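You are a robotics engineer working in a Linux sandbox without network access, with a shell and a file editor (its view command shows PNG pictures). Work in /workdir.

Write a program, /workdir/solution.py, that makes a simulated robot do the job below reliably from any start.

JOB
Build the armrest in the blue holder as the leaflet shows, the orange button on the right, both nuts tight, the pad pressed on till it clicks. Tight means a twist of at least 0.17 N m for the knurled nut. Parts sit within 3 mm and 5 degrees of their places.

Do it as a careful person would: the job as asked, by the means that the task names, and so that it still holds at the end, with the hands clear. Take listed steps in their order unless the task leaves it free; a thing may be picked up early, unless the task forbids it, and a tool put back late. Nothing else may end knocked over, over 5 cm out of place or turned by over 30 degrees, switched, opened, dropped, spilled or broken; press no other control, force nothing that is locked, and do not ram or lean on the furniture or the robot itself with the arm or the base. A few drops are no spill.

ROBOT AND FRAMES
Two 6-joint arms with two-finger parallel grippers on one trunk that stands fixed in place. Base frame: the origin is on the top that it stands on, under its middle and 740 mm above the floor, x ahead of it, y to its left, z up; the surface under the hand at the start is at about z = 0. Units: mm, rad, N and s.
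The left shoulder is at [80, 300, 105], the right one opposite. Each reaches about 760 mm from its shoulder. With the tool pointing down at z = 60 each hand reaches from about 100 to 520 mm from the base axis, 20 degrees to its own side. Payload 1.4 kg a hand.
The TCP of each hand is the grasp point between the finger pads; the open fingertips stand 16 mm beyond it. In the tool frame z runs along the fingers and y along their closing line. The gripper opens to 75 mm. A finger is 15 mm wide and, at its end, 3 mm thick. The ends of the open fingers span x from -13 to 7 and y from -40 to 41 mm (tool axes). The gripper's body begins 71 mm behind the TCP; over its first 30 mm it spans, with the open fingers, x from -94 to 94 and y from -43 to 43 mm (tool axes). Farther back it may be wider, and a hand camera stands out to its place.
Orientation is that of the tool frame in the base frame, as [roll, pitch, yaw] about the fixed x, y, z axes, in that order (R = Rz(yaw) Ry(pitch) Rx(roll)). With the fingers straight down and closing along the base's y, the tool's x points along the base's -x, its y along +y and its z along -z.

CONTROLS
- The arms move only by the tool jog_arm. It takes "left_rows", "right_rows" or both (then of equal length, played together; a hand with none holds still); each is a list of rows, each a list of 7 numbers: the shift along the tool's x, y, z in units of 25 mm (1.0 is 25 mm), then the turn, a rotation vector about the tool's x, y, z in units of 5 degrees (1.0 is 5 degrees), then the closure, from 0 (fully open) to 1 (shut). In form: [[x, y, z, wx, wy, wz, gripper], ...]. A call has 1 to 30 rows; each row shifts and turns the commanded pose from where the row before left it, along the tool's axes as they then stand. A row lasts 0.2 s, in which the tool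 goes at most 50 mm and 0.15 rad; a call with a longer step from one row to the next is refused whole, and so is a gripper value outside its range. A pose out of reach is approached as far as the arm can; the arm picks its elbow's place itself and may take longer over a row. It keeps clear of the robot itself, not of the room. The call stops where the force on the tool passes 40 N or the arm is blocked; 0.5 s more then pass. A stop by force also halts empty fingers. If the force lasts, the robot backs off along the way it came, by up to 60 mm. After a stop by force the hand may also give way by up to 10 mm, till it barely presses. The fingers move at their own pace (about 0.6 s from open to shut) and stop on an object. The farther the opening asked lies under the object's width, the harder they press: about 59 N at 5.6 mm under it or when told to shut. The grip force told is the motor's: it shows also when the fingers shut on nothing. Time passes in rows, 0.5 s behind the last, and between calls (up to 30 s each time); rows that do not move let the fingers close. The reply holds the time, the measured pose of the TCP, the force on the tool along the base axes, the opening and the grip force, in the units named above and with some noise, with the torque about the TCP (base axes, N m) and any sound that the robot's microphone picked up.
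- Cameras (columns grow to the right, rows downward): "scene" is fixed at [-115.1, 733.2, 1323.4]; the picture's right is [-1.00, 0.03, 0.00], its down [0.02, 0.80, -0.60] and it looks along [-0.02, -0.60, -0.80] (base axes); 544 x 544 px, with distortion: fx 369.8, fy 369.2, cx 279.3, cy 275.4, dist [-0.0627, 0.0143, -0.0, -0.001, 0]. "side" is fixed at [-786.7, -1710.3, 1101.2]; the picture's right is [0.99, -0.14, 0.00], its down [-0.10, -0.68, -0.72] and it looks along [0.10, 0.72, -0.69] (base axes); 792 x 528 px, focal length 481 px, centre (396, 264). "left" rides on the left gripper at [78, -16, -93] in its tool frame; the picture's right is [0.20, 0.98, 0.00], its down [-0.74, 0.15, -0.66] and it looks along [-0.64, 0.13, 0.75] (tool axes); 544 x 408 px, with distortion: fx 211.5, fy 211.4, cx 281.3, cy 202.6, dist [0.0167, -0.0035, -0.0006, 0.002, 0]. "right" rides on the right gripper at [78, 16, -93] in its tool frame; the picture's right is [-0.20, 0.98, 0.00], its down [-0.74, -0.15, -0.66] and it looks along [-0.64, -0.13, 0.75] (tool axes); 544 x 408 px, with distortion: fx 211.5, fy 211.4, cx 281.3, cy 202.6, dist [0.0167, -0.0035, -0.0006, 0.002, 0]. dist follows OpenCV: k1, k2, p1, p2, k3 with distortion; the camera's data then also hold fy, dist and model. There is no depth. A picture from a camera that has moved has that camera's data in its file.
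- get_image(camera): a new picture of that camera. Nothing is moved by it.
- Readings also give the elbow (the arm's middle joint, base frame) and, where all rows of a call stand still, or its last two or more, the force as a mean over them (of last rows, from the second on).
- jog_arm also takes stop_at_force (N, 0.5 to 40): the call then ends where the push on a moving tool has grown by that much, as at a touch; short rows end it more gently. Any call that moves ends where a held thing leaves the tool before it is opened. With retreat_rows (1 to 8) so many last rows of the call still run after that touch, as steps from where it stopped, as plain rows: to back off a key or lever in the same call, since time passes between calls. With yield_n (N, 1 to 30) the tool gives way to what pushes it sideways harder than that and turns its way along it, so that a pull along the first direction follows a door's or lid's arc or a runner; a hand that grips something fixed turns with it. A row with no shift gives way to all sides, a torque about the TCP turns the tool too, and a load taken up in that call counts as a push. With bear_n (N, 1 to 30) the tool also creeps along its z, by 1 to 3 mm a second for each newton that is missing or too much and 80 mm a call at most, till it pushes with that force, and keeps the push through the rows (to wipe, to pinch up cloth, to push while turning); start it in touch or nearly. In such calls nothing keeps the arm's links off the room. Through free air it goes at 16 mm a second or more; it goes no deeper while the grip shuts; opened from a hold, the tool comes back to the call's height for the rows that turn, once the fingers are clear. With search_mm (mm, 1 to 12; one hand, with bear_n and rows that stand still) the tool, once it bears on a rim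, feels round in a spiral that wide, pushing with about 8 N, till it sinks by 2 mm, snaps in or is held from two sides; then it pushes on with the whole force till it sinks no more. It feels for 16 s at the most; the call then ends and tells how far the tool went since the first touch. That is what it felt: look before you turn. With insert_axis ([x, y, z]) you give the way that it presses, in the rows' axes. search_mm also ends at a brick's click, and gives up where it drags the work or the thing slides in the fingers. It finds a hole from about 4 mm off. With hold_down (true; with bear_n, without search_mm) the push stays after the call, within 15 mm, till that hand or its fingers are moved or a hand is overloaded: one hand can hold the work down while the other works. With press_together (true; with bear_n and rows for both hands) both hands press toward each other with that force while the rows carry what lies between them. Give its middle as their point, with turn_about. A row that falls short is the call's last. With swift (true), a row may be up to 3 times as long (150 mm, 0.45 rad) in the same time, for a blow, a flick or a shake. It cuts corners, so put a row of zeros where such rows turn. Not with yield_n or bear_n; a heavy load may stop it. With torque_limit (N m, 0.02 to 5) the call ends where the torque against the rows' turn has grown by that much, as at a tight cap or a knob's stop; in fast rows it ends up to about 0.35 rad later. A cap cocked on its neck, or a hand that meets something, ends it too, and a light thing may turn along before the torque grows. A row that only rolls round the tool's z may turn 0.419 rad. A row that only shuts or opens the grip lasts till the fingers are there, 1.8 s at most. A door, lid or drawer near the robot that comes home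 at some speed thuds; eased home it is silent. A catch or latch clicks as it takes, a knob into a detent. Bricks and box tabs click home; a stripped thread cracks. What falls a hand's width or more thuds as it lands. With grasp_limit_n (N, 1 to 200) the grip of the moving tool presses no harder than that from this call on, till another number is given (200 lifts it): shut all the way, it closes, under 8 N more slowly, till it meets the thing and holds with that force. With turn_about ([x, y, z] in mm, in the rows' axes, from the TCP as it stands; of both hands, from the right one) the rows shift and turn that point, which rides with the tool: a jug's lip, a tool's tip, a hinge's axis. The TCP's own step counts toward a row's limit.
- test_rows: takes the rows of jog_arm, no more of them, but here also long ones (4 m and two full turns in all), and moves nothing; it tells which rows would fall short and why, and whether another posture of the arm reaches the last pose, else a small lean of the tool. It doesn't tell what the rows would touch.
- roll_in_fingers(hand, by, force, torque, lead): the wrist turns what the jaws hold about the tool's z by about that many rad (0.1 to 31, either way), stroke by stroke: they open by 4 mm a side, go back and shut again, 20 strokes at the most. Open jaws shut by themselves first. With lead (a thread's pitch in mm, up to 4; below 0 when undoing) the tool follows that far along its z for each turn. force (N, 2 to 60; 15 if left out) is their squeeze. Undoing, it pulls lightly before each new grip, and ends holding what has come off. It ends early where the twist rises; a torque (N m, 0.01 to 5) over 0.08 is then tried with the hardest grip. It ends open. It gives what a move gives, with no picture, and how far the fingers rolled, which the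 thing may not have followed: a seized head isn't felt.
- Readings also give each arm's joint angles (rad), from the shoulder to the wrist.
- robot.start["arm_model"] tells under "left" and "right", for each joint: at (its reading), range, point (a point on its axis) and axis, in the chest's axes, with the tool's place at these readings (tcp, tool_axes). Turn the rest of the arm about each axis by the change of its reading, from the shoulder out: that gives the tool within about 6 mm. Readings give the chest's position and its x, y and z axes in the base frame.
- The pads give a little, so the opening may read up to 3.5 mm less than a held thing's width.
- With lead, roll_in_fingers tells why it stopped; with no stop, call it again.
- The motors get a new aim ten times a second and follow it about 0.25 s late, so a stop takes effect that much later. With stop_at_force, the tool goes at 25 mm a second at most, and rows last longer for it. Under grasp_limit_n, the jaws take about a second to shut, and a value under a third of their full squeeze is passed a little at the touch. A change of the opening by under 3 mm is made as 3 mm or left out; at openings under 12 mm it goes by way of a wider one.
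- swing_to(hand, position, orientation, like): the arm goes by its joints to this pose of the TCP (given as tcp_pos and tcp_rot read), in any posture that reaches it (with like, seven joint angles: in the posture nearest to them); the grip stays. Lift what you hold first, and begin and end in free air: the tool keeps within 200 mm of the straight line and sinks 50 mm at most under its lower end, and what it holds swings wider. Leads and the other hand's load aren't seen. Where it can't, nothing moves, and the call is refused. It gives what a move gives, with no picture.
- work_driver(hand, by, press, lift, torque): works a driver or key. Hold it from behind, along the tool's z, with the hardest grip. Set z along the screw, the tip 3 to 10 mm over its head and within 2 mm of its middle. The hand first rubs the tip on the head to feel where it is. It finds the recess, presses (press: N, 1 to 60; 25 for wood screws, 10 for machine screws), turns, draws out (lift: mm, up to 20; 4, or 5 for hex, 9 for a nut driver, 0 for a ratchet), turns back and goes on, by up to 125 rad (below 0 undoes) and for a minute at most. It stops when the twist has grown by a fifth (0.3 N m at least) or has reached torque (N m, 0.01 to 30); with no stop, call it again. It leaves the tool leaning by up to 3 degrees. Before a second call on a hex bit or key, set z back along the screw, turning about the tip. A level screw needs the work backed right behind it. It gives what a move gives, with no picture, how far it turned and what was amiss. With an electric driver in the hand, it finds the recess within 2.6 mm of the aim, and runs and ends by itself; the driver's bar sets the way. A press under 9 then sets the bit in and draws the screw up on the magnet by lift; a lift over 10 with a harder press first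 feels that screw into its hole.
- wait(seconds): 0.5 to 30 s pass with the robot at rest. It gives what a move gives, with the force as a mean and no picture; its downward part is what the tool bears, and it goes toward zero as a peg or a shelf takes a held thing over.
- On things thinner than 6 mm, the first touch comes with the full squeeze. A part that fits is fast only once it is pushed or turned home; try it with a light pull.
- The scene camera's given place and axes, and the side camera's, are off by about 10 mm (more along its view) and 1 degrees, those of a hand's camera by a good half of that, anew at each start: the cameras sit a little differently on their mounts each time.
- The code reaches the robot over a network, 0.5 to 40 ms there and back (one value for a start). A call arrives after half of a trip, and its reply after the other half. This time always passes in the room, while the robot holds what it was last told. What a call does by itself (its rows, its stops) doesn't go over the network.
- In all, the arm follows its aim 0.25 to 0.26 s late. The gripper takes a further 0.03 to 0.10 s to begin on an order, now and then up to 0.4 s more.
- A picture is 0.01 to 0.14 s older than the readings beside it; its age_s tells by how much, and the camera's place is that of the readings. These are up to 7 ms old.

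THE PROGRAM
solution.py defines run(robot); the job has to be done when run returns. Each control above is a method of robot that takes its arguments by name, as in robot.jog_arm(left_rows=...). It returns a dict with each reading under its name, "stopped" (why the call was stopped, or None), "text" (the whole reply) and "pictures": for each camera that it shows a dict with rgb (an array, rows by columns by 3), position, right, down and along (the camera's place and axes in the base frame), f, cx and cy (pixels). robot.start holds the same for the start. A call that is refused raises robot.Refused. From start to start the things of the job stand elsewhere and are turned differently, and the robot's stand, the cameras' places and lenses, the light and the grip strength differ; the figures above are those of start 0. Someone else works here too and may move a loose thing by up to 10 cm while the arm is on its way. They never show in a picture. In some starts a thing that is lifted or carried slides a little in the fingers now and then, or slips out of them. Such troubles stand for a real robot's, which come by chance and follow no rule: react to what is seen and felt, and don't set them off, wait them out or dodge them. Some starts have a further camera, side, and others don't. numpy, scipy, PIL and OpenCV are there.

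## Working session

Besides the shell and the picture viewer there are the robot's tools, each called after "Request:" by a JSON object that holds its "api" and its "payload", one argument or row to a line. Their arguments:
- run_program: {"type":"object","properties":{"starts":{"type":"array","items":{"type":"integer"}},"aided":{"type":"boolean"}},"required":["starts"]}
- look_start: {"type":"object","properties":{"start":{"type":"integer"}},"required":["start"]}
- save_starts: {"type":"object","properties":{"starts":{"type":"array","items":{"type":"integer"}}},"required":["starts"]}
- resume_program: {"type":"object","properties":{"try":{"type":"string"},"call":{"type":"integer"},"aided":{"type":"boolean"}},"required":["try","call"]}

Start 0 reads:
t: 0.0
left_tcp_pos: [397.8, 293.6, 112.9]
left_tcp_rot: [-3.126, -0.007, -3.135]
left_ft_force: [-0.5, 0.1, -0.8]
left_ft_torque: [-0.04, 0.05, 0.0]
left_width: 75.1
left_gripper_force: 0.0
left_joint angles: [0.009, 0.436, 0.0, 1.34, 1.372, 1.555, 0.016]
left_elbow: [191.2, 299.1, 344.0]
right_tcp_pos: [398.5, -293.3, 121.0]
right_tcp_rot: [3.129, -0.019, 3.138]
right_ft_force: [0.6, 0.0, -0.4]
right_ft_torque: [0.06, -0.01, -0.04]
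right_width: 75.1
right_gripper_force: 0.1
right_joint angles: [0.01, 0.452, 0.0, 1.286, 1.421, 1.559, 0.016]
right_elbow: [195.1, -297.8, 341.9]
chest position: [-0.1, -0.0, 105.0]
chest axes: [[1.0, 0.0, 0.0], [0.0, 1.0, 0.0], [0.0, 0.0, 1.0]]
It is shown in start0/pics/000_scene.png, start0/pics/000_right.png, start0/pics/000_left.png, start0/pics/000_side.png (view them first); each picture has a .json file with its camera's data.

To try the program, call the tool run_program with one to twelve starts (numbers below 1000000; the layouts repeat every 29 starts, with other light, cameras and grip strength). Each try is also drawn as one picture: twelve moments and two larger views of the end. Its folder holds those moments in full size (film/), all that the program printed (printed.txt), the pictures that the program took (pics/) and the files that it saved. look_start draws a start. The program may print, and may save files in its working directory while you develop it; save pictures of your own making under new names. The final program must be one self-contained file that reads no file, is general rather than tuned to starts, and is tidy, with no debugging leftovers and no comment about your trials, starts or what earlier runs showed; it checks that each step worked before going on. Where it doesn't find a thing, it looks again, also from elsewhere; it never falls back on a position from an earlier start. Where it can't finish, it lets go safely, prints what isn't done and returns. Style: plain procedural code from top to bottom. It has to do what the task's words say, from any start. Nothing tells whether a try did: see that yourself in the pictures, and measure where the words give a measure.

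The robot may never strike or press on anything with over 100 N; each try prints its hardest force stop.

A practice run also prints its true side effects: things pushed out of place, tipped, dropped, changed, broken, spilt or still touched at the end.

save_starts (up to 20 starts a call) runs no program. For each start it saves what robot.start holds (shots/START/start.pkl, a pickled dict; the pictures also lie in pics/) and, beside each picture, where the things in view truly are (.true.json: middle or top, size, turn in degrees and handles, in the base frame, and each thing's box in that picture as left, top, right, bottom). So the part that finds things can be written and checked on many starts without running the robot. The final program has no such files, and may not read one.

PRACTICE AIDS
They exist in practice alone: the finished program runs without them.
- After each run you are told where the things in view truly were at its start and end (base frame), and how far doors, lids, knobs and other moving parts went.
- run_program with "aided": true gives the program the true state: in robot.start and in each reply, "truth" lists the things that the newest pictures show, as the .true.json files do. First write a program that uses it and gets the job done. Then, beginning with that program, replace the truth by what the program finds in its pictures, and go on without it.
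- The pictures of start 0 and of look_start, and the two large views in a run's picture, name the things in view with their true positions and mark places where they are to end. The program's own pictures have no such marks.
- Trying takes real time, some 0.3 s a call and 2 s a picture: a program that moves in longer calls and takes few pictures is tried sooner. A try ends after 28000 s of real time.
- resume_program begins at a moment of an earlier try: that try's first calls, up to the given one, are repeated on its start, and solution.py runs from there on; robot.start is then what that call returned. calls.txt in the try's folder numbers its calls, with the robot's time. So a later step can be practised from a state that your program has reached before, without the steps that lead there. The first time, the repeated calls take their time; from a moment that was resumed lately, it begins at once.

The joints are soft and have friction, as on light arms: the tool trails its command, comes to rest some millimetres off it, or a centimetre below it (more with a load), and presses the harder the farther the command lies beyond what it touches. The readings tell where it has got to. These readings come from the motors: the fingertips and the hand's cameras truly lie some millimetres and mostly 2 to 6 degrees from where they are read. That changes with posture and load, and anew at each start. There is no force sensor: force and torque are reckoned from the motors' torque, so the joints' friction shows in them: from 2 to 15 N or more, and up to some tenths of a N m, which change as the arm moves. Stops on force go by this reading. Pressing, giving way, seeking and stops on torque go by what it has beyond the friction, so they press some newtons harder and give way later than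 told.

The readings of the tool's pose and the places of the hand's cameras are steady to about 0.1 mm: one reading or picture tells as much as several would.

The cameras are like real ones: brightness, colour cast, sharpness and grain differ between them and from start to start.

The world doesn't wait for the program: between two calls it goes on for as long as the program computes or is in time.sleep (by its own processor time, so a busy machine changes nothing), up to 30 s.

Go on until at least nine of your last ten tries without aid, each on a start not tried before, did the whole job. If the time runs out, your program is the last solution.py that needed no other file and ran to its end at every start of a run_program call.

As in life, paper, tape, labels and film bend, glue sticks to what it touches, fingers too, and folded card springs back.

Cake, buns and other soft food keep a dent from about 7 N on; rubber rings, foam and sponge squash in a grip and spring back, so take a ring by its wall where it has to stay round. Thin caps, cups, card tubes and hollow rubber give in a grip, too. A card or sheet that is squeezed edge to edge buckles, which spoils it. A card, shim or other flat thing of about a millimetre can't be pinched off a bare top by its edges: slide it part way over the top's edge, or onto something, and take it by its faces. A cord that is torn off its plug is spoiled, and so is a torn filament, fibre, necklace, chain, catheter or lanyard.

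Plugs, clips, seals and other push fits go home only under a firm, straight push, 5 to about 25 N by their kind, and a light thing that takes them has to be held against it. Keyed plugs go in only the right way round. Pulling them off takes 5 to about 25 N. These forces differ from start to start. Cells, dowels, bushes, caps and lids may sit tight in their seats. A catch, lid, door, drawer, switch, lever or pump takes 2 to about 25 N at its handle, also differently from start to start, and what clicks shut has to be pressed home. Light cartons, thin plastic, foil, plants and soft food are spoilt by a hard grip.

```bash
cd /workdir; ls -laR . | head -50; cat start0/pics/*.json; nproc; free -g; python3 -c "import cv2, scipy, numpy; print(cv2.__version__, scipy.__version__, numpy.__version__)"; pip list 2>/dev/null
```

```text
.:
total 16
drwxr-xr-x  4 agent agent 4096 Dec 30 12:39 .
drwxr-xr-x 22 root  root  4096 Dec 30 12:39 ..
drwxr-xr-x  2 agent agent 4096 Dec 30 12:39 pics
drwxr-xr-x  3 agent agent 4096 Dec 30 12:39 start0

./pics:
total 8
drwxr-xr-x 2 agent agent 4096 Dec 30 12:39 .
drwxr-xr-x 4 agent agent 4096 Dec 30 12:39 ..

./start0:
total 12
drwxr-xr-x 3 agent agent 4096 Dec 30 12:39 .
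drwxr-xr-x 4 agent agent 4096 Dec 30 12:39 ..
drwxr-xr-x 2 agent agent 4096 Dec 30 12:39 pics

./start0/pics:
total 1520
drwxr-xr-x 2 agent agent   4096 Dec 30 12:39 .
drwxr-xr-x 3 agent agent   4096 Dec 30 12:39 ..
-rw-r--r-- 1 agent agent    274 Jan  1  1970 000_left.json
-rw-r--r-- 1 agent agent 220882 Jan  1  1970 000_left.png
-rw-r--r-- 1 agent agent    275 Jan  1  1970 000_right.json
-rw-r--r-- 1 agent agent 289435 Jan  1  1970 000_right.png
-rw-r--r-- 1 agent agent    273 Jan  1  1970 000_scene.json
-rw-r--r-- 1 agent agent 456817 Jan  1  1970 000_scene.png
-rw-r--r-- 1 agent agent    193 Jan  1  1970 000_side.json
-rw-r--r-- 1 agent agent 559736 Jan  1  1970 000_side.png
{"position": [321.0, 278.8, 206.2], "right": [-0.2094, 0.9777, -0.0134], "down": [0.7424, 0.1679, 0.6486], "along": [0.6364, 0.1259, -0.7611], "f": 211.5, "cx": 281.3, "cy": 202.6, "fy": 211.4, "dist": [0.0167, -0.0035, -0.0006, 0.002, 0], "model": "radial", "age_s": 0.029}{"position": [323.8, -279.0, 216.8], "right": [0.2069, 0.9783, 0.0091], "down": [0.7504, -0.1645, 0.6402], "along": [0.6278, -0.1257, -0.7682], "f": 211.5, "cx": 281.3, "cy": 202.6, "fy": 211.4, "dist": [0.0167, -0.0035, -0.0006, 0.002, 0], "model": "radial", "age_s": 0.021}{"position": [-115.1, 733.2, 1323.4], "right": [-0.9996, 0.0267, 0.0], "down": [0.0213, 0.7984, -0.6018], "along": [-0.0161, -0.6016, -0.7987], "f": 369.8, "cx": 279.3, "cy": 275.4, "fy": 369.2, "dist": [-0.0627, 0.0143, -0.0, -0.001, 0], "model": "radial", "age_s": 0.026}{"position": [-786.7, -1710.3, 1101.2], "right": [0.9899, -0.142, 0.0], "down": [-0.098, -0.683, -0.7238], "along": [0.1028, 0.7165, -0.69], "f": 481.4, "cx": 396.0, "cy": 264.0, "age_s": 0.03}2
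               total        used        free      shared  buff/cache   available
Mem:               3           0           3           0           0           3
Swap:              0           0           0
4.12.0 1.16.1 2.3.5
```

View /workdir/start0/pics/000_scene.png

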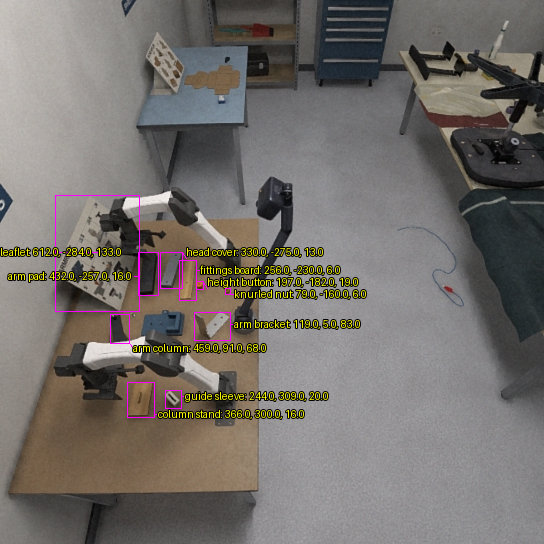

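View /workdir/start0/pics/000_right.png

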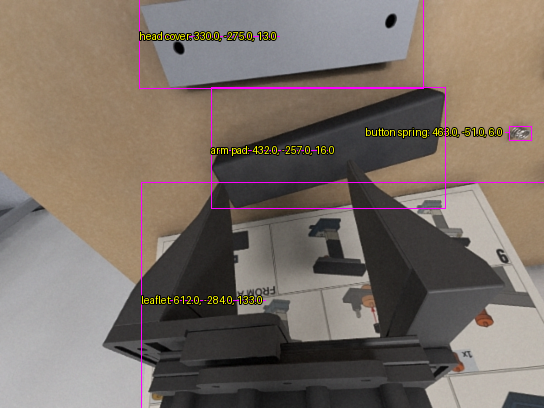

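View /workdir/start0/pics/000_left.png

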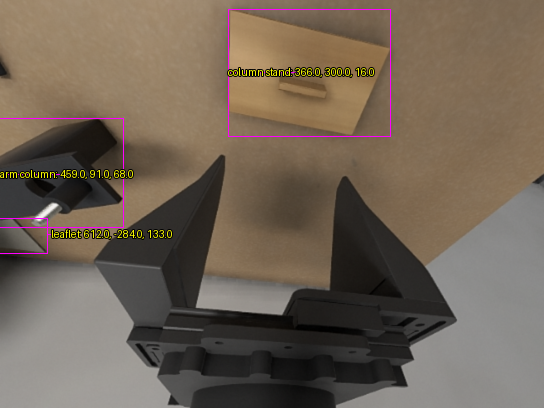

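View /workdir/start0/pics/000_side.png

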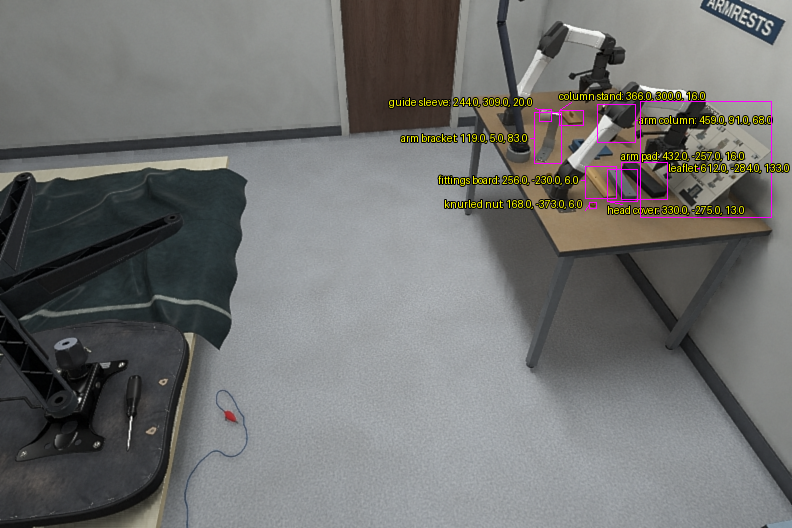

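Request:
{"api": "save_starts", "payload": {
  "starts": [0,1,2,3,4,5,6,7,8,9,10,11,12,13,14,15,16,17,18,19]
}}

```text
shots/0: start.pkl, pics/000_scene.true.json, pics/000_right.true.json, pics/000_left.true.json, pics/000_side.true.json
shots/1: start.pkl, pics/000_scene.true.json, pics/000_right.true.json, pics/000_left.true.json, pics/000_side.true.json
shots/2: start.pkl, pics/000_scene.true.json, pics/000_right.true.json, pics/000_left.true.json, pics/000_side.true.json
shots/3: start.pkl, pics/000_scene.true.json, pics/000_right.true.json, pics/000_left.true.json, pics/000_side.true.json
shots/4: start.pkl, pics/000_scene.true.json, pics/000_right.true.json, pics/000_left.true.json, pics/000_side.true.json
shots/5: start.pkl, pics/000_scene.true.json, pics/000_right.true.json, pics/000_left.true.json, pics/000_side.true.json
shots/6: start.pkl, pics/000_scene.true.json, pics/000_right.true.json, pics/000_left.true.json, pics/000_side.true.json
shots/7: start.pkl, pics/000_scene.true.json, pics/000_right.true.json, pics/000_left.true.json, pics/000_side.true.json
shots/8: start.pkl, pics/000_scene.true.json, pics/000_right.true.json, pics/000_left.true.json, pics/000_side.true.json
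shots/9: start.pkl, pics/000_scene.true.json, pics/000_right.true.json, pics/000_left.true.json, pics/000_side.true.json
shots/10: start.pkl, pics/000_scene.true.json, pics/000_right.true.json, pics/000_left.true.json, pics/000_side.true.json
shots/11: start.pkl, pics/000_scene.true.json, pics/000_right.true.json, pics/000_left.true.json, pics/000_side.true.json
shots/12: start.pkl, pics/000_scene.true.json, pics/000_right.true.json, pics/000_left.true.json, pics/000_side.true.json
shots/13: start.pkl, pics/000_scene.true.json, pics/000_right.true.json, pics/000_left.true.json, pics/000_side.true.json
shots/14: start.pkl, pics/000_scene.true.json, pics/000_right.true.json, pics/000_left.true.json, pics/000_side.true.json
shots/15: start.pkl, pics/000_scene.true.json, pics/000_right.true.json, pics/000_left.true.json, pics/000_side.true.json
shots/16: start.pkl, pics/000_scene.true.json, pics/000_right.true.json, pics/000_left.true.json, pics/000_side.true.json
shots/17: start.pkl, pics/000_scene.true.json, pics/000_right.true.json, pics/000_left.true.json, pics/000_side.true.json
shots/18: start.pkl, pics/000_scene.true.json, pics/000_right.true.json, pics/000_left.true.json, pics/000_side.true.json
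shots/19: start.pkl, pics/000_scene.true.json, pics/000_right.true.json, pics/000_left.true.json, pics/000_side.true.json
```

```bash
cd /workdir; ls shots/0 shots/0/pics; cat shots/0/pics/000_scene.true.json; echo; python3 -c "
import pickle
s=pickle.load(open('shots/0/start.pkl','rb'))
for k,v in s.items():
    if k=='pictures':
        for c,p in v.items(): print(c,{a:(b if a!='rgb' else b.shape) for a,b in p.items()})
    else: print(k,v)
"
```

```text
shots/0:
pics
start.pkl

shots/0/pics:
000_left.json
000_left.png
000_left.true.json
000_right.json
000_right.png
000_right.true.json
000_scene.json
000_scene.png
000_scene.true.json
000_side.json
000_side.png
000_side.true.json
{"time_s": 0.0, "things": [{"name": "arm bracket", "centre": [119.0, 5.0, 83.0], "size": [50.0, 123.0, 165.0], "yaw": 143.0, "tilt": 0, "foot_top_z": [0.0, 165.0], "box": [194, 312, 230, 340]}, {"name": "guide sleeve", "centre": [244.0, 309.0, 20.0], "size": [54.0, 24.0, 40.0], "yaw": -43.0, "tilt": 0, "foot_top_z": [0.0, 40.0], "box": [165, 390, 181, 408]}, {"name": "arm column", "centre": [459.0, 91.0, 68.0], "size": [176.0, 40.0, 135.0], "yaw": 111.0, "tilt": 0, "foot_top_z": [0.0, 135.0], "box": [110, 314, 129, 343]}, {"name": "height button", "centre": [197.0, -182.0, 19.0], "size": [28.0, 28.0, 37.0], "yaw": 134.0, "tilt": 0, "foot_top_z": [0.0, 37.0], "box": [196, 281, 203, 289]}, {"name": "button spring", "centre": [463.0, -51.0, 6.0], "size": [11.0, 11.0, 12.0], "yaw": -73.0, "tilt": 0, "foot_top_z": [0.0, 12.0]}, {"name": "head cover", "centre": [330.0, -275.0, 13.0], "size": [183.0, 47.0, 26.0], "yaw": -97.0, "tilt": 0, "foot_top_z": [0.0, 26.0], "box": [160, 252, 182, 288]}, {"name": "knurled nut", "centre": [79.0, -160.0, 6.0], "size": [23.0, 23.0, 11.0], "yaw": -83.0, "tilt": 0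, "foot_top_z": [0.0, 11.0], "box": [225, 288, 230, 294]}, {"name": "knurled nut", "centre": [168.0, -373.0, 6.0], "size": [23.0, 23.0, 11.0], "yaw": 104.0, "tilt": 0, "foot_top_z": [0.0, 11.0]}, {"name": "arm pad", "centre": [432.0, -257.0, 16.0], "size": [215.0, 58.0, 31.0], "yaw": -85.0, "tilt": 0, "foot_top_z": [0.0, 31.0], "box": [138, 252, 158, 295]}, {"name": "column stand", "centre": [366.0, 300.0, 16.0], "size": [120.0, 70.0, 32.0], "yaw": -90.0, "tilt": 0, "foot_top_z": [0.0, 32.0], "box": [127, 382, 154, 417]}, {"name": "fittings board", "centre": [256.0, -230.0, 6.0], "size": [210.0, 50.0, 12.0], "yaw": -90.0, "tilt": 0, "foot_top_z": [0.0, 12.0], "box": [179, 260, 196, 300]}, {"name": "leaflet", "centre": [612.0, -284.0, 133.0], "size": [420.0, 193.0, 265.0], "yaw": -92.0, "tilt": 0, "foot_top_z": [0.0, 265.0], "box": [55, 195, 139, 311]}]}
stopped None
text t: 0.0
left_tcp_pos: [397.8, 293.6, 112.9]
left_tcp_rot: [-3.126, -0.007, -3.135]
left_ft_force: [-0.5, 0.1, -0.8]
left_ft_torque: [-0.04, 0.05, 0.0]
left_width: 75.1
left_gripper_force: 0.0
left_joint angles: [0.009, 0.436, 0.0, 1.34, 1.372, 1.555, 0.016]
left_elbow: [191.2, 299.1, 344.0]
right_tcp_pos: [398.5, -293.3, 121.0]
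right_tcp_rot: [3.129, -0.019, 3.138]
right_ft_force: [0.6, 0.0, -0.4]
right_ft_torque: [0.06, -0.01, -0.04]
right_width: 75.1
right_gripper_force: 0.1
right_joint angles: [0.01, 0.452, 0.0, 1.286, 1.421, 1.559, 0.016]
right_elbow: [195.1, -297.8, 341.9]
chest position: [-0.1, -0.0, 105.0]
chest axes: [[1.0, 0.0, 0.0], [0.0, 1.0, 0.0], [0.0, 0.0, 1.0]]
t 0.0
left_tcp_pos [397.8, 293.6, 112.9]
left_tcp_rot [-3.126, -0.007, -3.135]
left_ft_force [-0.5, 0.1, -0.8]
left_ft_torque [-0.04, 0.05, 0.0]
left_width 75.1
left_gripper_force 0.0
left_joint angles [0.009, 0.436, 0.0, 1.34, 1.372, 1.555, 0.016]
left_elbow [191.2, 299.1, 344.0]
right_tcp_pos [398.5, -293.3, 121.0]
right_tcp_rot [3.129, -0.019, 3.138]
right_ft_force [0.6, 0.0, -0.4]
right_ft_torque [0.06, -0.01, -0.04]
right_width 75.1
right_gripper_force 0.1
right_joint angles [0.01, 0.452, 0.0, 1.286, 1.421, 1.559, 0.016]
right_elbow [195.1, -297.8, 341.9]
chest position [-0.1, -0.0, 105.0]
chest axes [[1.0, 0.0, 0.0], [0.0, 1.0, 0.0], [0.0, 0.0, 1.0]]
scene {'position': array([-115.1,  733.2, 1323.4]), 'right': array([-0.9996,  0.0267,  0.    ]), 'down': array([ 0.0213,  0.7984, -0.6018]), 'along': array([-0.0161, -0.6016, -0.7987]), 'f': 369.8, 'cx': 279.3, 'cy': 275.4, 'fy': 369.2, 'dist': array([-0.0627,  0.0143, -0.    , -0.001 ,  0.    ]), 'model': 'radial', 'age_s': 0.026, 'rgb': (544, 544, 3)}
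right {'position': array([ 323.8, -279. ,  216.8]), 'right': array([0.2069, 0.9783, 0.0091]), 'down': array([ 0.7504, -0.1645,  0.6402]), 'along': array([ 0.6278, -0.1257, -0.7682]), 'f': 211.5, 'cx': 281.3, 'cy': 202.6, 'fy': 211.4, 'dist': array([ 0.0167, -0.0035, -0.0006,  0.002 ,  0.    ]), 'model': 'radial', 'age_s': 0.021, 'rgb': (408, 544, 3)}
left {'position': array([321. , 278.8, 206.2]), 'right': array([-0.2094,  0.9777, -0.0134]), 'down': array([0.7424, 0.1679, 0.6486]), 'along': array([ 0.6364,  0.1259, -0.7611]), 'f': 211.5, 'cx': 281.3, 'cy': 202.6, 'fy': 211.4, 'dist': array([ 0.0167, -0.0035, -0.0006,  0.002 ,  0.    ]), 'model': 'radial', 'age_s': 0.029, 'rgb': (408, 544, 3)}
side {'position': array([ -786.7, -1710.3,  1101.2]), 'right': array([ 0.9899, -0.142 ,  0.    ]), 'down': array([-0.098 , -0.683 , -0.7238]), 'along': array([ 0.1028,  0.7165, -0.69  ]), 'f': 481.4, 'cx': 396.0, 'cy': 264.0, 'age_s': 0.03, 'rgb': (528, 792, 3)}
arm_model {'left': {'at': [0.00925, 0.43563, 0.0, 1.34111, 1.37148, 1.55474, 0.01588], 'range': [[-2.58309, 3.01942], [-1.53589, 2.05949], [0.0, 0.0], [0.03491, 3.05433], [-1.53589, 1.53589], [0.03491, 3.10669], [-2.05949, 2.05949]], 'point': [[60.0, 300.0, -40.9], [80.0, 299.8, 0.0], [80.0, 299.8, 0.0], [191.4, 298.8, 239.4], [443.5, 296.4, 248.0], [482.5, 296.1, 173.8], [442.7, 295.9, 138.7]], 'axis': [[0.0, 0.0, -1.0], [0.0092, 1.0, 0.0], [0.0, 0.0, 0.0], [0.0092, 1.0, 0.0], [0.0092, 1.0, 0.0], [0.9999, -0.0092, -0.0067], [0.0068, 0.0159, 0.9999]], 'slides': [False, False, False, False, False, False, False], 'tcp': [397.9, 293.5, 8.0], 'tool_axes': [[-1.0, -0.0067, 0.0069], [-0.0068, 0.9999, -0.0159], [-0.0068, -0.0159, -0.9999]]}, 'right': {'at': [0.01134, 0.45239, 0.0, 1.28683, 1.42087, 1.55806, 0.01518], 'range': [[-2.58309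, 3.01942], [-1.53589, 2.05949], [0.0, 0.0], [0.03491, 3.05433], [-1.53589, 1.53589], [0.03491, 3.10669], [-2.05949, 2.05949]], 'point': [[60.0, -300.0, -40.9], [80.0, -299.7, 0.0], [80.0, -299.7, 0.0], [195.4, -298.4, 237.5], [447.0, -295.6, 255.6], [485.1, -295.2, 180.8], [444.9, -295.2, 146.3]], 'axis': [[0.0, 0.0, 1.0], [-0.0113, 0.9999, 0.0], [0.0, 0.0, 0.0], [-0.0113, 0.9999, 0.0], [-0.0113, 0.9999, 0.0], [-0.9998, -0.0113, 0.0185], [-0.0186, 0.0126, -0.9997]], 'slides': [False, False, False, False, False, False, False], 'tcp': [398.5, -293.4, 16.1], 'tool_axes': [[-0.9998, 0.0038, 0.0187], [0.0041, 0.9999, 0.0125], [-0.0186, 0.0126, -0.9997]]}}
```

Request:
{"api": "save_starts", "payload": {
  "starts": [20,21,22,23,24,25,26,27,28,29,30,31,32,33,34,35,36,37,38,39]
}}

```text
shots/20: start.pkl, pics/000_scene.true.json, pics/000_right.true.json, pics/000_left.true.json, pics/000_side.true.json
shots/21: start.pkl, pics/000_scene.true.json, pics/000_right.true.json, pics/000_left.true.json, pics/000_side.true.json
shots/22: start.pkl, pics/000_scene.true.json, pics/000_right.true.json, pics/000_left.true.json, pics/000_side.true.json
shots/23: start.pkl, pics/000_scene.true.json, pics/000_right.true.json, pics/000_left.true.json, pics/000_side.true.json
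shots/24: start.pkl, pics/000_scene.true.json, pics/000_right.true.json, pics/000_left.true.json, pics/000_side.true.json
shots/25: start.pkl, pics/000_scene.true.json, pics/000_right.true.json, pics/000_left.true.json, pics/000_side.true.json
shots/26: start.pkl, pics/000_scene.true.json, pics/000_right.true.json, pics/000_left.true.json, pics/000_side.true.json
shots/27: start.pkl, pics/000_scene.true.json, pics/000_right.true.json, pics/000_left.true.json, pics/000_side.true.json
shots/28: start.pkl, pics/000_scene.true.json, pics/000_right.true.json, pics/000_left.true.json, pics/000_side.true.json
shots/29: start.pkl, pics/000_scene.true.json, pics/000_right.true.json, pics/000_left.true.json, pics/000_side.true.json
shots/30: start.pkl, pics/000_scene.true.json, pics/000_right.true.json, pics/000_left.true.json, pics/000_side.true.json
shots/31: start.pkl, pics/000_scene.true.json, pics/000_right.true.json, pics/000_left.true.json, pics/000_side.true.json
shots/32: start.pkl, pics/000_scene.true.json, pics/000_right.true.json, pics/000_left.true.json, pics/000_side.true.json
shots/33: start.pkl, pics/000_scene.true.json, pics/000_right.true.json, pics/000_left.true.json, pics/000_side.true.json
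shots/34: start.pkl, pics/000_scene.true.json, pics/000_right.true.json, pics/000_left.true.json, pics/000_side.true.json
shots/35: start.pkl, pics/000_scene.true.json, pics/000_right.true.json, pics/000_left.true.json, pics/000_side.true.json
shots/36: start.pkl, pics/000_scene.true.json, pics/000_right.true.json, pics/000_left.true.json, pics/000_side.true.json
shots/37: start.pkl, pics/000_scene.true.json, pics/000_right.true.json, pics/000_left.true.json, pics/000_side.true.json
shots/38: start.pkl, pics/000_scene.true.json, pics/000_right.true.json, pics/000_left.true.json, pics/000_side.true.json
shots/39: start.pkl, pics/000_scene.true.json, pics/000_right.true.json, pics/000_left.true.json, pics/000_side.true.json
```

```bash
cd /workdir; mkdir -p dev view; cat > dev/truth.py <<'E'
import json,glob,sys
def things(s):
    out=[]
    for c in ['scene','left','right','side']:
        try: t=json.load(open(f'/workdir/shots/{s}/pics/000_{c}.true.json'))
        except Exception: continue
        for x in t['things']:
            if not any(y['name']==x['name'] and y['centre']==x['centre'] for y in out): out.append(x)
    return out
if __name__=='__main__':
    for s in range(int(sys.argv[1]),int(sys.argv[2])):
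        print(s)
        for x in things(s): print('   ',x['name'],x['centre'],x['size'],x['yaw'],x['tilt'],{k:v for k,v in x.items() if k not in('name','centre','size','yaw','tilt','box','foot_top_z')})
E
python3 dev/truth.py 0 8
python3 -c "
import pickle
for s in range(40):
    d=pickle.load(open(f'shots/{s}/start.pkl','rb'))
    print(s,list(d['pictures']),d['pictures']['scene']['position'],d['pictures']['scene']['f'],d['pictures']['left']['f'],d['pictures']['left']['rgb'].shape, d['left_tcp_pos'],d['chest position'])
"
```

```text
0
    arm bracket [119.0, 5.0, 83.0] [50.0, 123.0, 165.0] 143.0 0 {}
    guide sleeve [244.0, 309.0, 20.0] [54.0, 24.0, 40.0] -43.0 0 {}
    arm column [459.0, 91.0, 68.0] [176.0, 40.0, 135.0] 111.0 0 {}
    height button [197.0, -182.0, 19.0] [28.0, 28.0, 37.0] 134.0 0 {}
    button spring [463.0, -51.0, 6.0] [11.0, 11.0, 12.0] -73.0 0 {}
    head cover [330.0, -275.0, 13.0] [183.0, 47.0, 26.0] -97.0 0 {}
    knurled nut [79.0, -160.0, 6.0] [23.0, 23.0, 11.0] -83.0 0 {}
    knurled nut [168.0, -373.0, 6.0] [23.0, 23.0, 11.0] 104.0 0 {}
    arm pad [432.0, -257.0, 16.0] [215.0, 58.0, 31.0] -85.0 0 {}
    column stand [366.0, 300.0, 16.0] [120.0, 70.0, 32.0] -90.0 0 {}
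    fittings board [256.0, -230.0, 6.0] [210.0, 50.0, 12.0] -90.0 0 {}
    leaflet [612.0, -284.0, 133.0] [420.0, 193.0, 265.0] -92.0 0 {}
1
    arm bracket [228.0, 346.0, 83.0] [50.0, 123.0, 165.0] 124.0 0 {}
    guide sleeve [259.0, 172.0, 20.0] [54.0, 24.0, 40.0] 137.0 0 {}
    arm column [442.0, 8.0, 68.0] [176.0, 40.0, 135.0] -101.0 0 {}
    height button [282.0, -87.0, 19.0] [28.0, 28.0, 37.0] -18.0 0 {}
    head cover [345.0, -235.0, 13.0] [183.0, 47.0, 26.0] -100.0 0 {}
    arm pad [449.0, -210.0, 16.0] [215.0, 58.0, 31.0] -95.0 0 {}
    column stand [366.0, 300.0, 16.0] [120.0, 70.0, 32.0] -90.0 0 {}
    fittings board [256.0, -230.0, 6.0] [210.0, 50.0, 12.0] -90.0 0 {}
    leaflet [607.0, -246.0, 133.0] [420.0, 193.0, 265.0] -91.0 0 {}
2
    arm bracket [142.0, 99.0, 83.0] [50.0, 123.0, 165.0] 84.0 0 {}
    guide sleeve [214.0, -6.0, 20.0] [54.0, 24.0, 40.0] -132.0 0 {}
    arm column [227.0, 330.0, 18.0] [176.0, 40.0, 135.0] -83.0 86 {}
    height button [346.0, -211.0, 19.0] [28.0, 28.0, 37.0] -42.0 0 {}
    head cover [432.0, 52.0, 13.0] [183.0, 47.0, 26.0] 74.0 0 {}
    arm pad [412.0, -389.0, 16.0] [215.0, 58.0, 31.0] -96.0 0 {}
    column stand [346.0, 246.0, 16.0] [120.0, 70.0, 32.0] -52.0 0 {}
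    leaflet [592.0, -404.0, 133.0] [420.0, 193.0, 265.0] -94.0 0 {}
    fittings board [202.0, -211.0, 6.0] [210.0, 50.0, 12.0] -90.0 0 {}
3
    arm bracket [495.0, 296.0, 83.0] [50.0, 123.0, 165.0] 73.0 0 {}
    guide sleeve [301.0, 334.0, 20.0] [54.0, 24.0, 40.0] 15.0 0 {}
    arm column [192.0, 390.0, 68.0] [176.0, 40.0, 135.0] 94.0 0 {}
    height button [168.0, 136.0, 19.0] [28.0, 28.0, 37.0] -43.0 0 {}
    head cover [338.0, -115.0, 13.0] [183.0, 47.0, 26.0] -94.0 0 {}
    knurled nut [163.0, 11.0, 6.0] [23.0, 23.0, 11.0] 129.0 0 {}
    knurled nut [276.0, -98.0, 14.0] [23.0, 23.0, 11.0] 158.0 0 {}
    arm pad [440.0, -57.0, 16.0] [215.0, 58.0, 31.0] -85.0 0 {}
    column stand [366.0, 500.0, 16.0] [120.0, 70.0, 32.0] -90.0 0 {}
    fittings board [256.0, -30.0, 6.0] [210.0, 50.0, 12.0] -90.0 0 {}
    leaflet [608.0, 24.0, 133.0] [420.0, 193.0, 265.0] -91.0 0 {}
4
    arm bracket [195.0, 69.0, 83.0] [50.0, 123.0, 165.0] -157.0 0 {}
    guide sleeve [221.0, 286.0, 20.0] [54.0, 24.0, 40.0] -147.0 0 {}
    arm column [568.0, 52.0, 68.0] [176.0, 40.0, 135.0] 59.0 0 {}
    height button [112.0, -159.0, 19.0] [28.0, 28.0, 37.0] 128.0 0 {}
    button spring [432.0, -86.0, 6.0] [11.0, 11.0, 12.0] -20.0 0 {}
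    head cover [349.0, -266.0, 13.0] [183.0, 47.0, 26.0] 87.0 0 {}
    knurled nut [373.0, -139.0, 6.0] [23.0, 23.0, 11.0] -45.0 0 {}
    knurled nut [259.0, -371.0, 11.0] [23.0, 23.0, 11.0] 15.0 34 {}
    arm pad [437.0, -283.0, 16.0] [215.0, 58.0, 31.0] 90.0 0 {}
    fittings board [242.0, -261.0, 6.0] [210.0, 50.0, 12.0] -85.0 0 {}
    leaflet [615.0, -390.0, 133.0] [420.0, 193.0, 265.0] -90.0 0 {}
    column stand [475.0, 100.0, 16.0] [120.0, 70.0, 32.0] -53.0 0 {}
5
    arm bracket [511.0, 195.0, 83.0] [50.0, 123.0, 165.0] 37.0 0 {}
    guide sleeve [167.0, 369.0, 20.0] [54.0, 24.0, 40.0] 74.0 0 {}
    arm column [221.0, 478.0, 80.0] [176.0, 40.0, 135.0] -171.0 0 {}
    height button [344.0, 0.0, 19.0] [28.0, 28.0, 37.0] -101.0 0 {}
    head cover [330.0, -146.0, 13.0] [183.0, 47.0, 26.0] -89.0 0 {}
    knurled nut [162.0, -109.0, 6.0] [23.0, 23.0, 11.0] 157.0 0 {}
    knurled nut [63.0, -97.0, 6.0] [23.0, 23.0, 11.0] -57.0 0 {}
    arm pad [433.0, -129.0, 16.0] [215.0, 58.0, 31.0] -79.0 0 {}
    column stand [246.0, 423.0, 16.0] [120.0, 70.0, 32.0] -95.0 0 {}
    leaflet [605.0, -180.0, 133.0] [420.0, 193.0, 265.0] -90.0 0 {}
    fittings board [256.0, -130.0, 6.0] [210.0, 50.0, 12.0] -90.0 0 {}
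6
    arm bracket [538.0, 230.0, 83.0] [50.0, 123.0, 165.0] -78.0 0 {}
    guide sleeve [349.0, 368.0, 20.0] [54.0, 24.0, 40.0] -161.0 0 {}
    arm column [173.0, 483.0, 68.0] [176.0, 40.0, 135.0] 65.0 0 {}
    height button [172.0, 122.0, 27.0] [28.0, 28.0, 37.0] -38.0 0 {}
    head cover [333.0, -47.0, 13.0] [183.0, 47.0, 26.0] -83.0 0 {}
    knurled nut [187.0, 9.0, 12.0] [23.0, 23.0, 11.0] -50.0 42 {}
    knurled nut [271.0, -218.0, 6.0] [23.0, 23.0, 11.0] -99.0 0 {}
    arm pad [437.0, -66.0, 16.0] [215.0, 58.0, 31.0] -93.0 0 {}
    column stand [366.0, 500.0, 16.0] [120.0, 70.0, 32.0] -90.0 0 {}
    leaflet [604.0, -71.0, 133.0] [420.0, 193.0, 265.0] -92.0 0 {}
    fittings board [189.0, 57.0, 6.0] [210.0, 50.0, 12.0] -55.0 0 {}
7
    arm bracket [122.0, 175.0, 83.0] [50.0, 123.0, 165.0] -29.0 0 {}
    guide sleeve [231.0, 264.0, 20.0] [54.0, 24.0, 40.0] -93.0 0 {}
    arm column [598.0, 311.0, 18.0] [176.0, 40.0, 135.0] 106.0 86 {}
    height button [226.0, 39.0, 19.0] [28.0, 28.0, 37.0] 62.0 0 {}
    button spring [493.0, 136.0, 6.0] [11.0, 11.0, 12.0] 103.0 0 {}
    head cover [348.0, -118.0, 13.0] [183.0, 47.0, 26.0] -97.0 0 {}
    knurled nut [150.0, -73.0, 6.0] [23.0, 23.0, 11.0] 122.0 0 {}
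    arm pad [445.0, -134.0, 16.0] [215.0, 58.0, 31.0] -96.0 0 {}
    column stand [444.0, 287.0, 16.0] [120.0, 70.0, 32.0] -89.0 0 {}
    leaflet [621.0, -194.0, 133.0] [420.0, 193.0, 265.0] -92.0 0 {}
    fittings board [256.0, -130.0, 6.0] [210.0, 50.0, 12.0] -90.0 0 {}
0 ['scene', 'right', 'left', 'side'] [-115.1  733.2 1323.4] 369.8 211.5 (408, 544, 3) [397.8, 293.6, 112.9] [-0.1, -0.0, 105.0]
1 ['scene', 'right', 'left', 'side'] [-1264.1   799.1  1007.5] 315.1 211.5 (408, 544, 3) [397.8, 293.4, 112.5] [0.2, 0.1, 105.1]
2 ['scene', 'right', 'left', 'side'] [ -420.9 -1810.1  1130. ] 287.1 211.5 (408, 544, 3) [398.9, 294.5, 113.2] [-0.1, 0.0, 105.0]
3 ['scene', 'right', 'left', 'side'] [ -878.6 -1101.3  1489.9] 344.0 211.5 (408, 544, 3) [398.1, 293.8, 113.5] [-0.1, -0.1, 105.1]
4 ['scene', 'right', 'left', 'side'] [-787.6  489.1 1534.7] 317.2 211.5 (408, 544, 3) [396.8, 293.5, 112.3] [-0.0, -0.0, 105.0]
5 ['scene', 'right', 'left', 'side'] [ 323.9  487.2 1502.8] 402.1 211.5 (408, 544, 3) [396.8, 293.9, 112.5] [0.2, -0.0, 104.9]
6 ['scene', 'right', 'left', 'side'] [ 603.   332.9 1446.7] 382.2 211.5 (408, 544, 3) [397.5, 295.5, 118.7] [0.1, -0.0, 105.0]
7 ['scene', 'right', 'left', 'side'] [-1248.2   661.8  1242.5] 304.9 211.5 (408, 544, 3) [398.6, 293.3, 112.9] [-0.2, 0.0, 104.9]
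8 ['scene', 'right', 'left', 'side'] [-1261.8  1476.4  1540.1] 432.8 211.5 (408, 544, 3) [396.9, 292.4, 119.5] [0.0, 0.1, 104.9]
9 ['scene', 'right', 'left', 'side'] [-1406.    639.5   983.6] 302.5 211.5 (408, 544, 3) [397.8, 293.8, 112.8] [-0.1, 0.0, 105.0]
10 ['scene', 'right', 'left', 'side'] [-1234.1   885.5  1035.6] 301.5 211.5 (408, 544, 3) [398.1, 293.0, 108.7] [-0.0, -0.2, 105.1]
11 ['scene', 'right', 'left', 'side'] [ -688.5 -1456.5  1479.9] 362.3 211.5 (408, 544, 3) [398.4, 293.4, 122.2] [-0.1, -0.1, 104.9]
12 ['scene', 'right', 'left', 'side'] [ -80.3  508.9 1508.2] 362.7 211.5 (408, 544, 3) [398.4, 293.6, 112.1] [-0.1, 0.0, 105.0]
13 ['scene', 'right', 'left', 'side'] [ -650.  -1478.4  1366.3] 337.9 211.5 (408, 544, 3) [398.4, 292.8, 112.7] [0.1, -0.1, 105.1]
14 ['scene', 'right', 'left', 'side'] [-816.3  581.4 1487.2] 296.0 211.5 (408, 544, 3) [398.4, 293.0, 124.3] [0.1, 0.1, 104.9]
15 ['scene', 'right', 'left', 'side'] [ -569.8 -1357.9  1483. ] 334.3 211.5 (408, 544, 3) [305.4, 294.1, 125.0] [0.1, -0.1, 105.1]
16 ['scene', 'right', 'left', 'side'] [-728.6  529.8 1512.5] 325.5 211.5 (408, 544, 3) [397.5, 292.5, 114.4] [-0.0, -0.0, 105.0]
17 ['scene', 'right', 'left', 'side'] [ -702.7 -1326.9  1506.3] 372.2 211.5 (408, 544, 3) [398.5, 293.2, 116.1] [-0.1, 0.1, 105.0]
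18 ['scene', 'right', 'left', 'side'] [ -423.7 -1771.7  1316.9] 300.9 211.5 (408, 544, 3) [397.9, 293.8, 112.3] [-0.0, -0.0, 104.8]
19 ['scene', 'right', 'left', 'side'] [ -751.5 -1673.   1159.2] 313.3 211.5 (408, 544, 3) [397.7, 292.8, 113.3] [0.1, 0.1, 105.1]
20 ['scene', 'right', 'left', 'side'] [-836.9  536.  1425.8] 304.2 211.5 (408, 544, 3) [397.0, 292.4, 112.3] [0.1, -0.1, 105.0]
21 ['scene', 'right', 'left', 'side'] [-691.7  583.  1467.4] 297.0 211.5 (408, 544, 3) [397.2, 293.3, 114.9] [-0.1, 0.1, 105.0]
22 ['scene', 'right', 'left', 'side'] [-945.5  891.2 1128.9] 307.1 211.5 (408, 544, 3) [398.1, 293.8, 119.4] [-0.0, -0.1, 105.0]
23 ['scene', 'right', 'left', 'side'] [-1214.3   628.8  1160.4] 306.8 211.5 (408, 544, 3) [397.0, 294.1, 112.6] [0.0, 0.0, 105.2]
24 ['scene', 'right', 'left', 'side'] [ 764.2 -206.4 1549.1] 392.8 211.5 (408, 544, 3) [386.3, 220.7, 145.4] [0.0, -0.2, 105.0]
25 ['scene', 'right', 'left', 'side'] [ 570.3 -426.5 1506.1] 431.0 211.5 (408, 544, 3) [397.8, 293.9, 103.5] [-0.1, -0.1, 104.8]
26 ['scene', 'right', 'left', 'side'] [-1714.7   825.1  1255. ] 368.1 211.5 (408, 544, 3) [398.2, 293.4, 125.8] [-0.2, -0.1, 105.0]
27 ['scene', 'right', 'left', 'side'] [ -622.9 -1360.4  1470.7] 345.7 211.5 (408, 544, 3) [388.2, 219.9, 125.1] [-0.0, -0.1, 105.1]
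28 ['scene', 'right', 'left', 'side'] [-715.8  990.9 1020.4] 330.1 211.5 (408, 544, 3) [398.0, 293.8, 115.6] [0.1, 0.2, 105.0]
29 ['scene', 'right', 'left', 'side'] [-145.9  664.8 1395.3] 364.9 211.5 (408, 544, 3) [398.1, 293.3, 113.0] [0.2, -0.0, 104.9]
30 ['scene', 'right', 'left', 'side'] [-833.2  803.6 1273.4] 320.1 211.5 (408, 544, 3) [397.8, 293.6, 112.8] [0.0, -0.0, 105.1]
31 ['scene', 'right', 'left', 'side'] [ -922.1 -2064.3  1273.2] 422.5 211.5 (408, 544, 3) [398.7, 294.3, 113.2] [-0.1, -0.0, 105.0]
32 ['scene', 'right', 'left', 'side'] [-1206.9 -1224.   1211.8] 332.1 211.5 (408, 544, 3) [398.0, 293.8, 113.3] [-0.0, 0.0, 105.0]
33 ['scene', 'right', 'left', 'side'] [ 472.7  590.  1228.2] 463.8 211.5 (408, 544, 3) [396.6, 293.5, 112.4] [-0.1, -0.0, 105.1]
34 ['scene', 'right', 'left', 'side'] [ 180.9  607.5 1499.8] 426.0 211.5 (408, 544, 3) [396.5, 293.7, 112.8] [-0.1, 0.0, 104.9]
35 ['scene', 'right', 'left', 'side'] [-891.5  958.  1311.1] 346.0 211.5 (408, 544, 3) [397.7, 295.5, 118.8] [0.1, -0.1, 104.9]
36 ['scene', 'right', 'left', 'side'] [-1149.2  1236.4  1257.3] 370.6 211.5 (408, 544, 3) [398.1, 293.2, 113.2] [0.0, 0.1, 105.0]
37 ['scene', 'right', 'left', 'side'] [-655.5  983.8 1164.3] 300.7 211.5 (408, 544, 3) [396.7, 292.3, 119.4] [-0.1, -0.2, 105.1]
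38 ['scene', 'right', 'left', 'side'] [-1410.4   464.3  1158.9] 305.6 211.5 (408, 544, 3) [397.2, 293.7, 112.6] [0.1, 0.1, 104.8]
39 ['scene', 'right', 'left', 'side'] [-658.9  813.  1403.7] 300.3 211.5 (408, 544, 3) [398.0, 293.0, 108.5] [0.1, -0.2, 105.2]
```

```bash
cd /workdir; cat > dev/mont.py <<'E'
import sys,cv2,numpy as np
def mont(ims,cols,out,labels=None):
    h=max(i.shape[0] for i in ims); w=max(i.shape[1] for i in ims)
    rows=(len(ims)+cols-1)//cols
    M=np.zeros((rows*h,cols*w,3),np.uint8)
    for k,i in enumerate(ims):
        if i.ndim==2: i=cv2.cvtColor(i,cv2.COLOR_GRAY2BGR)
        r,c=divmod(k,cols); M[r*h:r*h+i.shape[0],c*w:c*w+i.shape[1]]=i
        if labels: cv2.putText(M,str(labels[k]),(c*w+3,r*h+14),0,0.5,(0,255,255),1)
    cv2.imwrite(out,M)
if __name__=='__main__':
    out=sys.argv[1]; cols=int(sys.argv[2]); sc=float(sys.argv[3])
    ims=[cv2.resize(cv2.imread(f),None,fx=sc,fy=sc,interpolation=cv2.INTER_CUBIC if sc>1 else cv2.INTER_AREA) for f in sys.argv[4:]]
    mont(ims,cols,out,[f.split('/')[-1][:-4] for f in sys.argv[4:]])
E
python3 dev/mont.py view/a.png 3 1 shots/{5,6,24,25,33,12}/pics/000_scene.png
```

```text
(no output)
```

View /workdir/view/a.png

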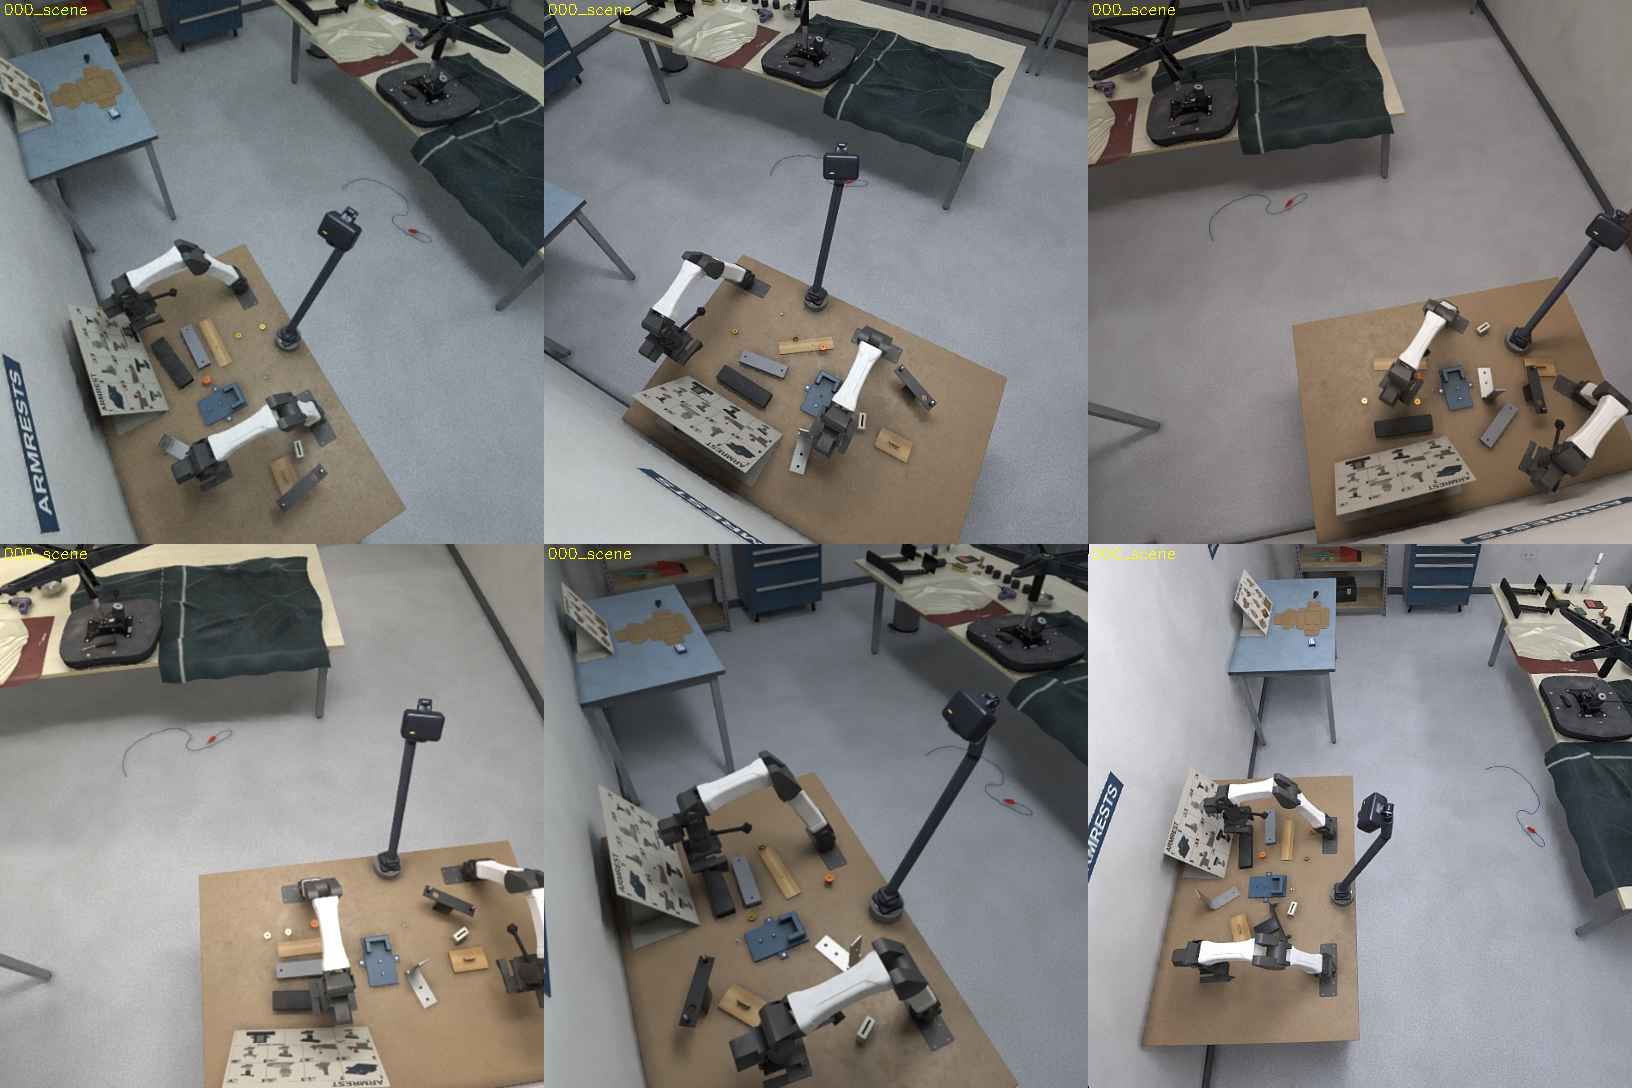

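```bash
cd /workdir; cat > dev/base0.py <<'E'
import numpy as np, cv2, pickle, time
from scipy.spatial.transform import Rotation as Rot

def rpy(r): return Rot.from_euler('xyz', r).as_matrix()
def pose(rd, h): return np.array(rd[h+'_tcp_pos'], float), rpy(rd[h+'_tcp_rot'])
def down(yaw=0., pitch=0.):
    """pitch>0 leans the fingers away from the camera side"""
    return Rot.from_euler('z', yaw, degrees=True).as_matrix() @ Rot.from_euler('y', -pitch, degrees=True).as_matrix() @ np.diag([-1., 1, -1])
class S: pass
def init(robot):
    S.robot = robot; S.rd = robot.start
    S.cmd = {h: pose(robot.start, h) for h in ('left', 'right')}
    S.g = {'left': 0., 'right': 0.}
    S.log = []
def rows_to(h, p, R, g=None, step=30., rstep=0.12):
    p0, R0 = S.cmd[h]
    g = S.g[h] if g is None else g
    rv = Rot.from_matrix(R0.T @ R).as_rotvec()
    n = int(max(1, np.ceil(np.linalg.norm(p - p0) / step), np.ceil(np.linalg.norm(rv) / rstep)))
    rows = []
    for i in range(n):
        Ri = R0 @ Rot.from_rotvec(rv * i / n).as_matrix()
        rows.append(list(Ri.T @ (p - p0) / n / 25) + list(np.degrees(rv) / n / 5) + [g])
    return rows
def go(h, p, R, g=None, **kw):
    p = np.array(p, float)
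    rows = rows_to(h, p, R, g)
    for i in range(0, len(rows), 30):
        S.rd = S.robot.jog_arm(**{h + '_rows': rows[i:i + 30]}, **kw)
    S.cmd[h] = (p, R)
    if g is not None: S.g[h] = g
    q, Q = pose(S.rd, h)
    print(h, 'go', p.round(1), 'err', (q - p).round(1), np.degrees(Rot.from_matrix(Q @ R.T).as_rotvec()).round(1), S.rd['stopped'], S.rd[h + '_ft_force'], list(S.rd.get('pictures', {})), S.rd['t'])
    return S.rd
def snap(c):
    r = S.robot.get_image(camera=c)
    S.log.append(r)
    return r
def dump():
    pickle.dump(S.log, open('log.pkl', 'wb'))
E
cat dev/base0.py > solution.py; cat >> solution.py <<'E'
def run(robot):
    init(robot)
    print(robot.start.get('truth'))
    r = go('right', [330, -293, 220], down())
    print(r['text'])
    r = snap('right'); print(r['text'], r.keys())
    for y in (-400, -290, -180):
        for x, z, pt in ((450, 260, 55), (480, 190, 55)):
            go('right', [x, y, z], down(0, pt))
            snap('right')
    dump()
E
```

```text
(no output)
```

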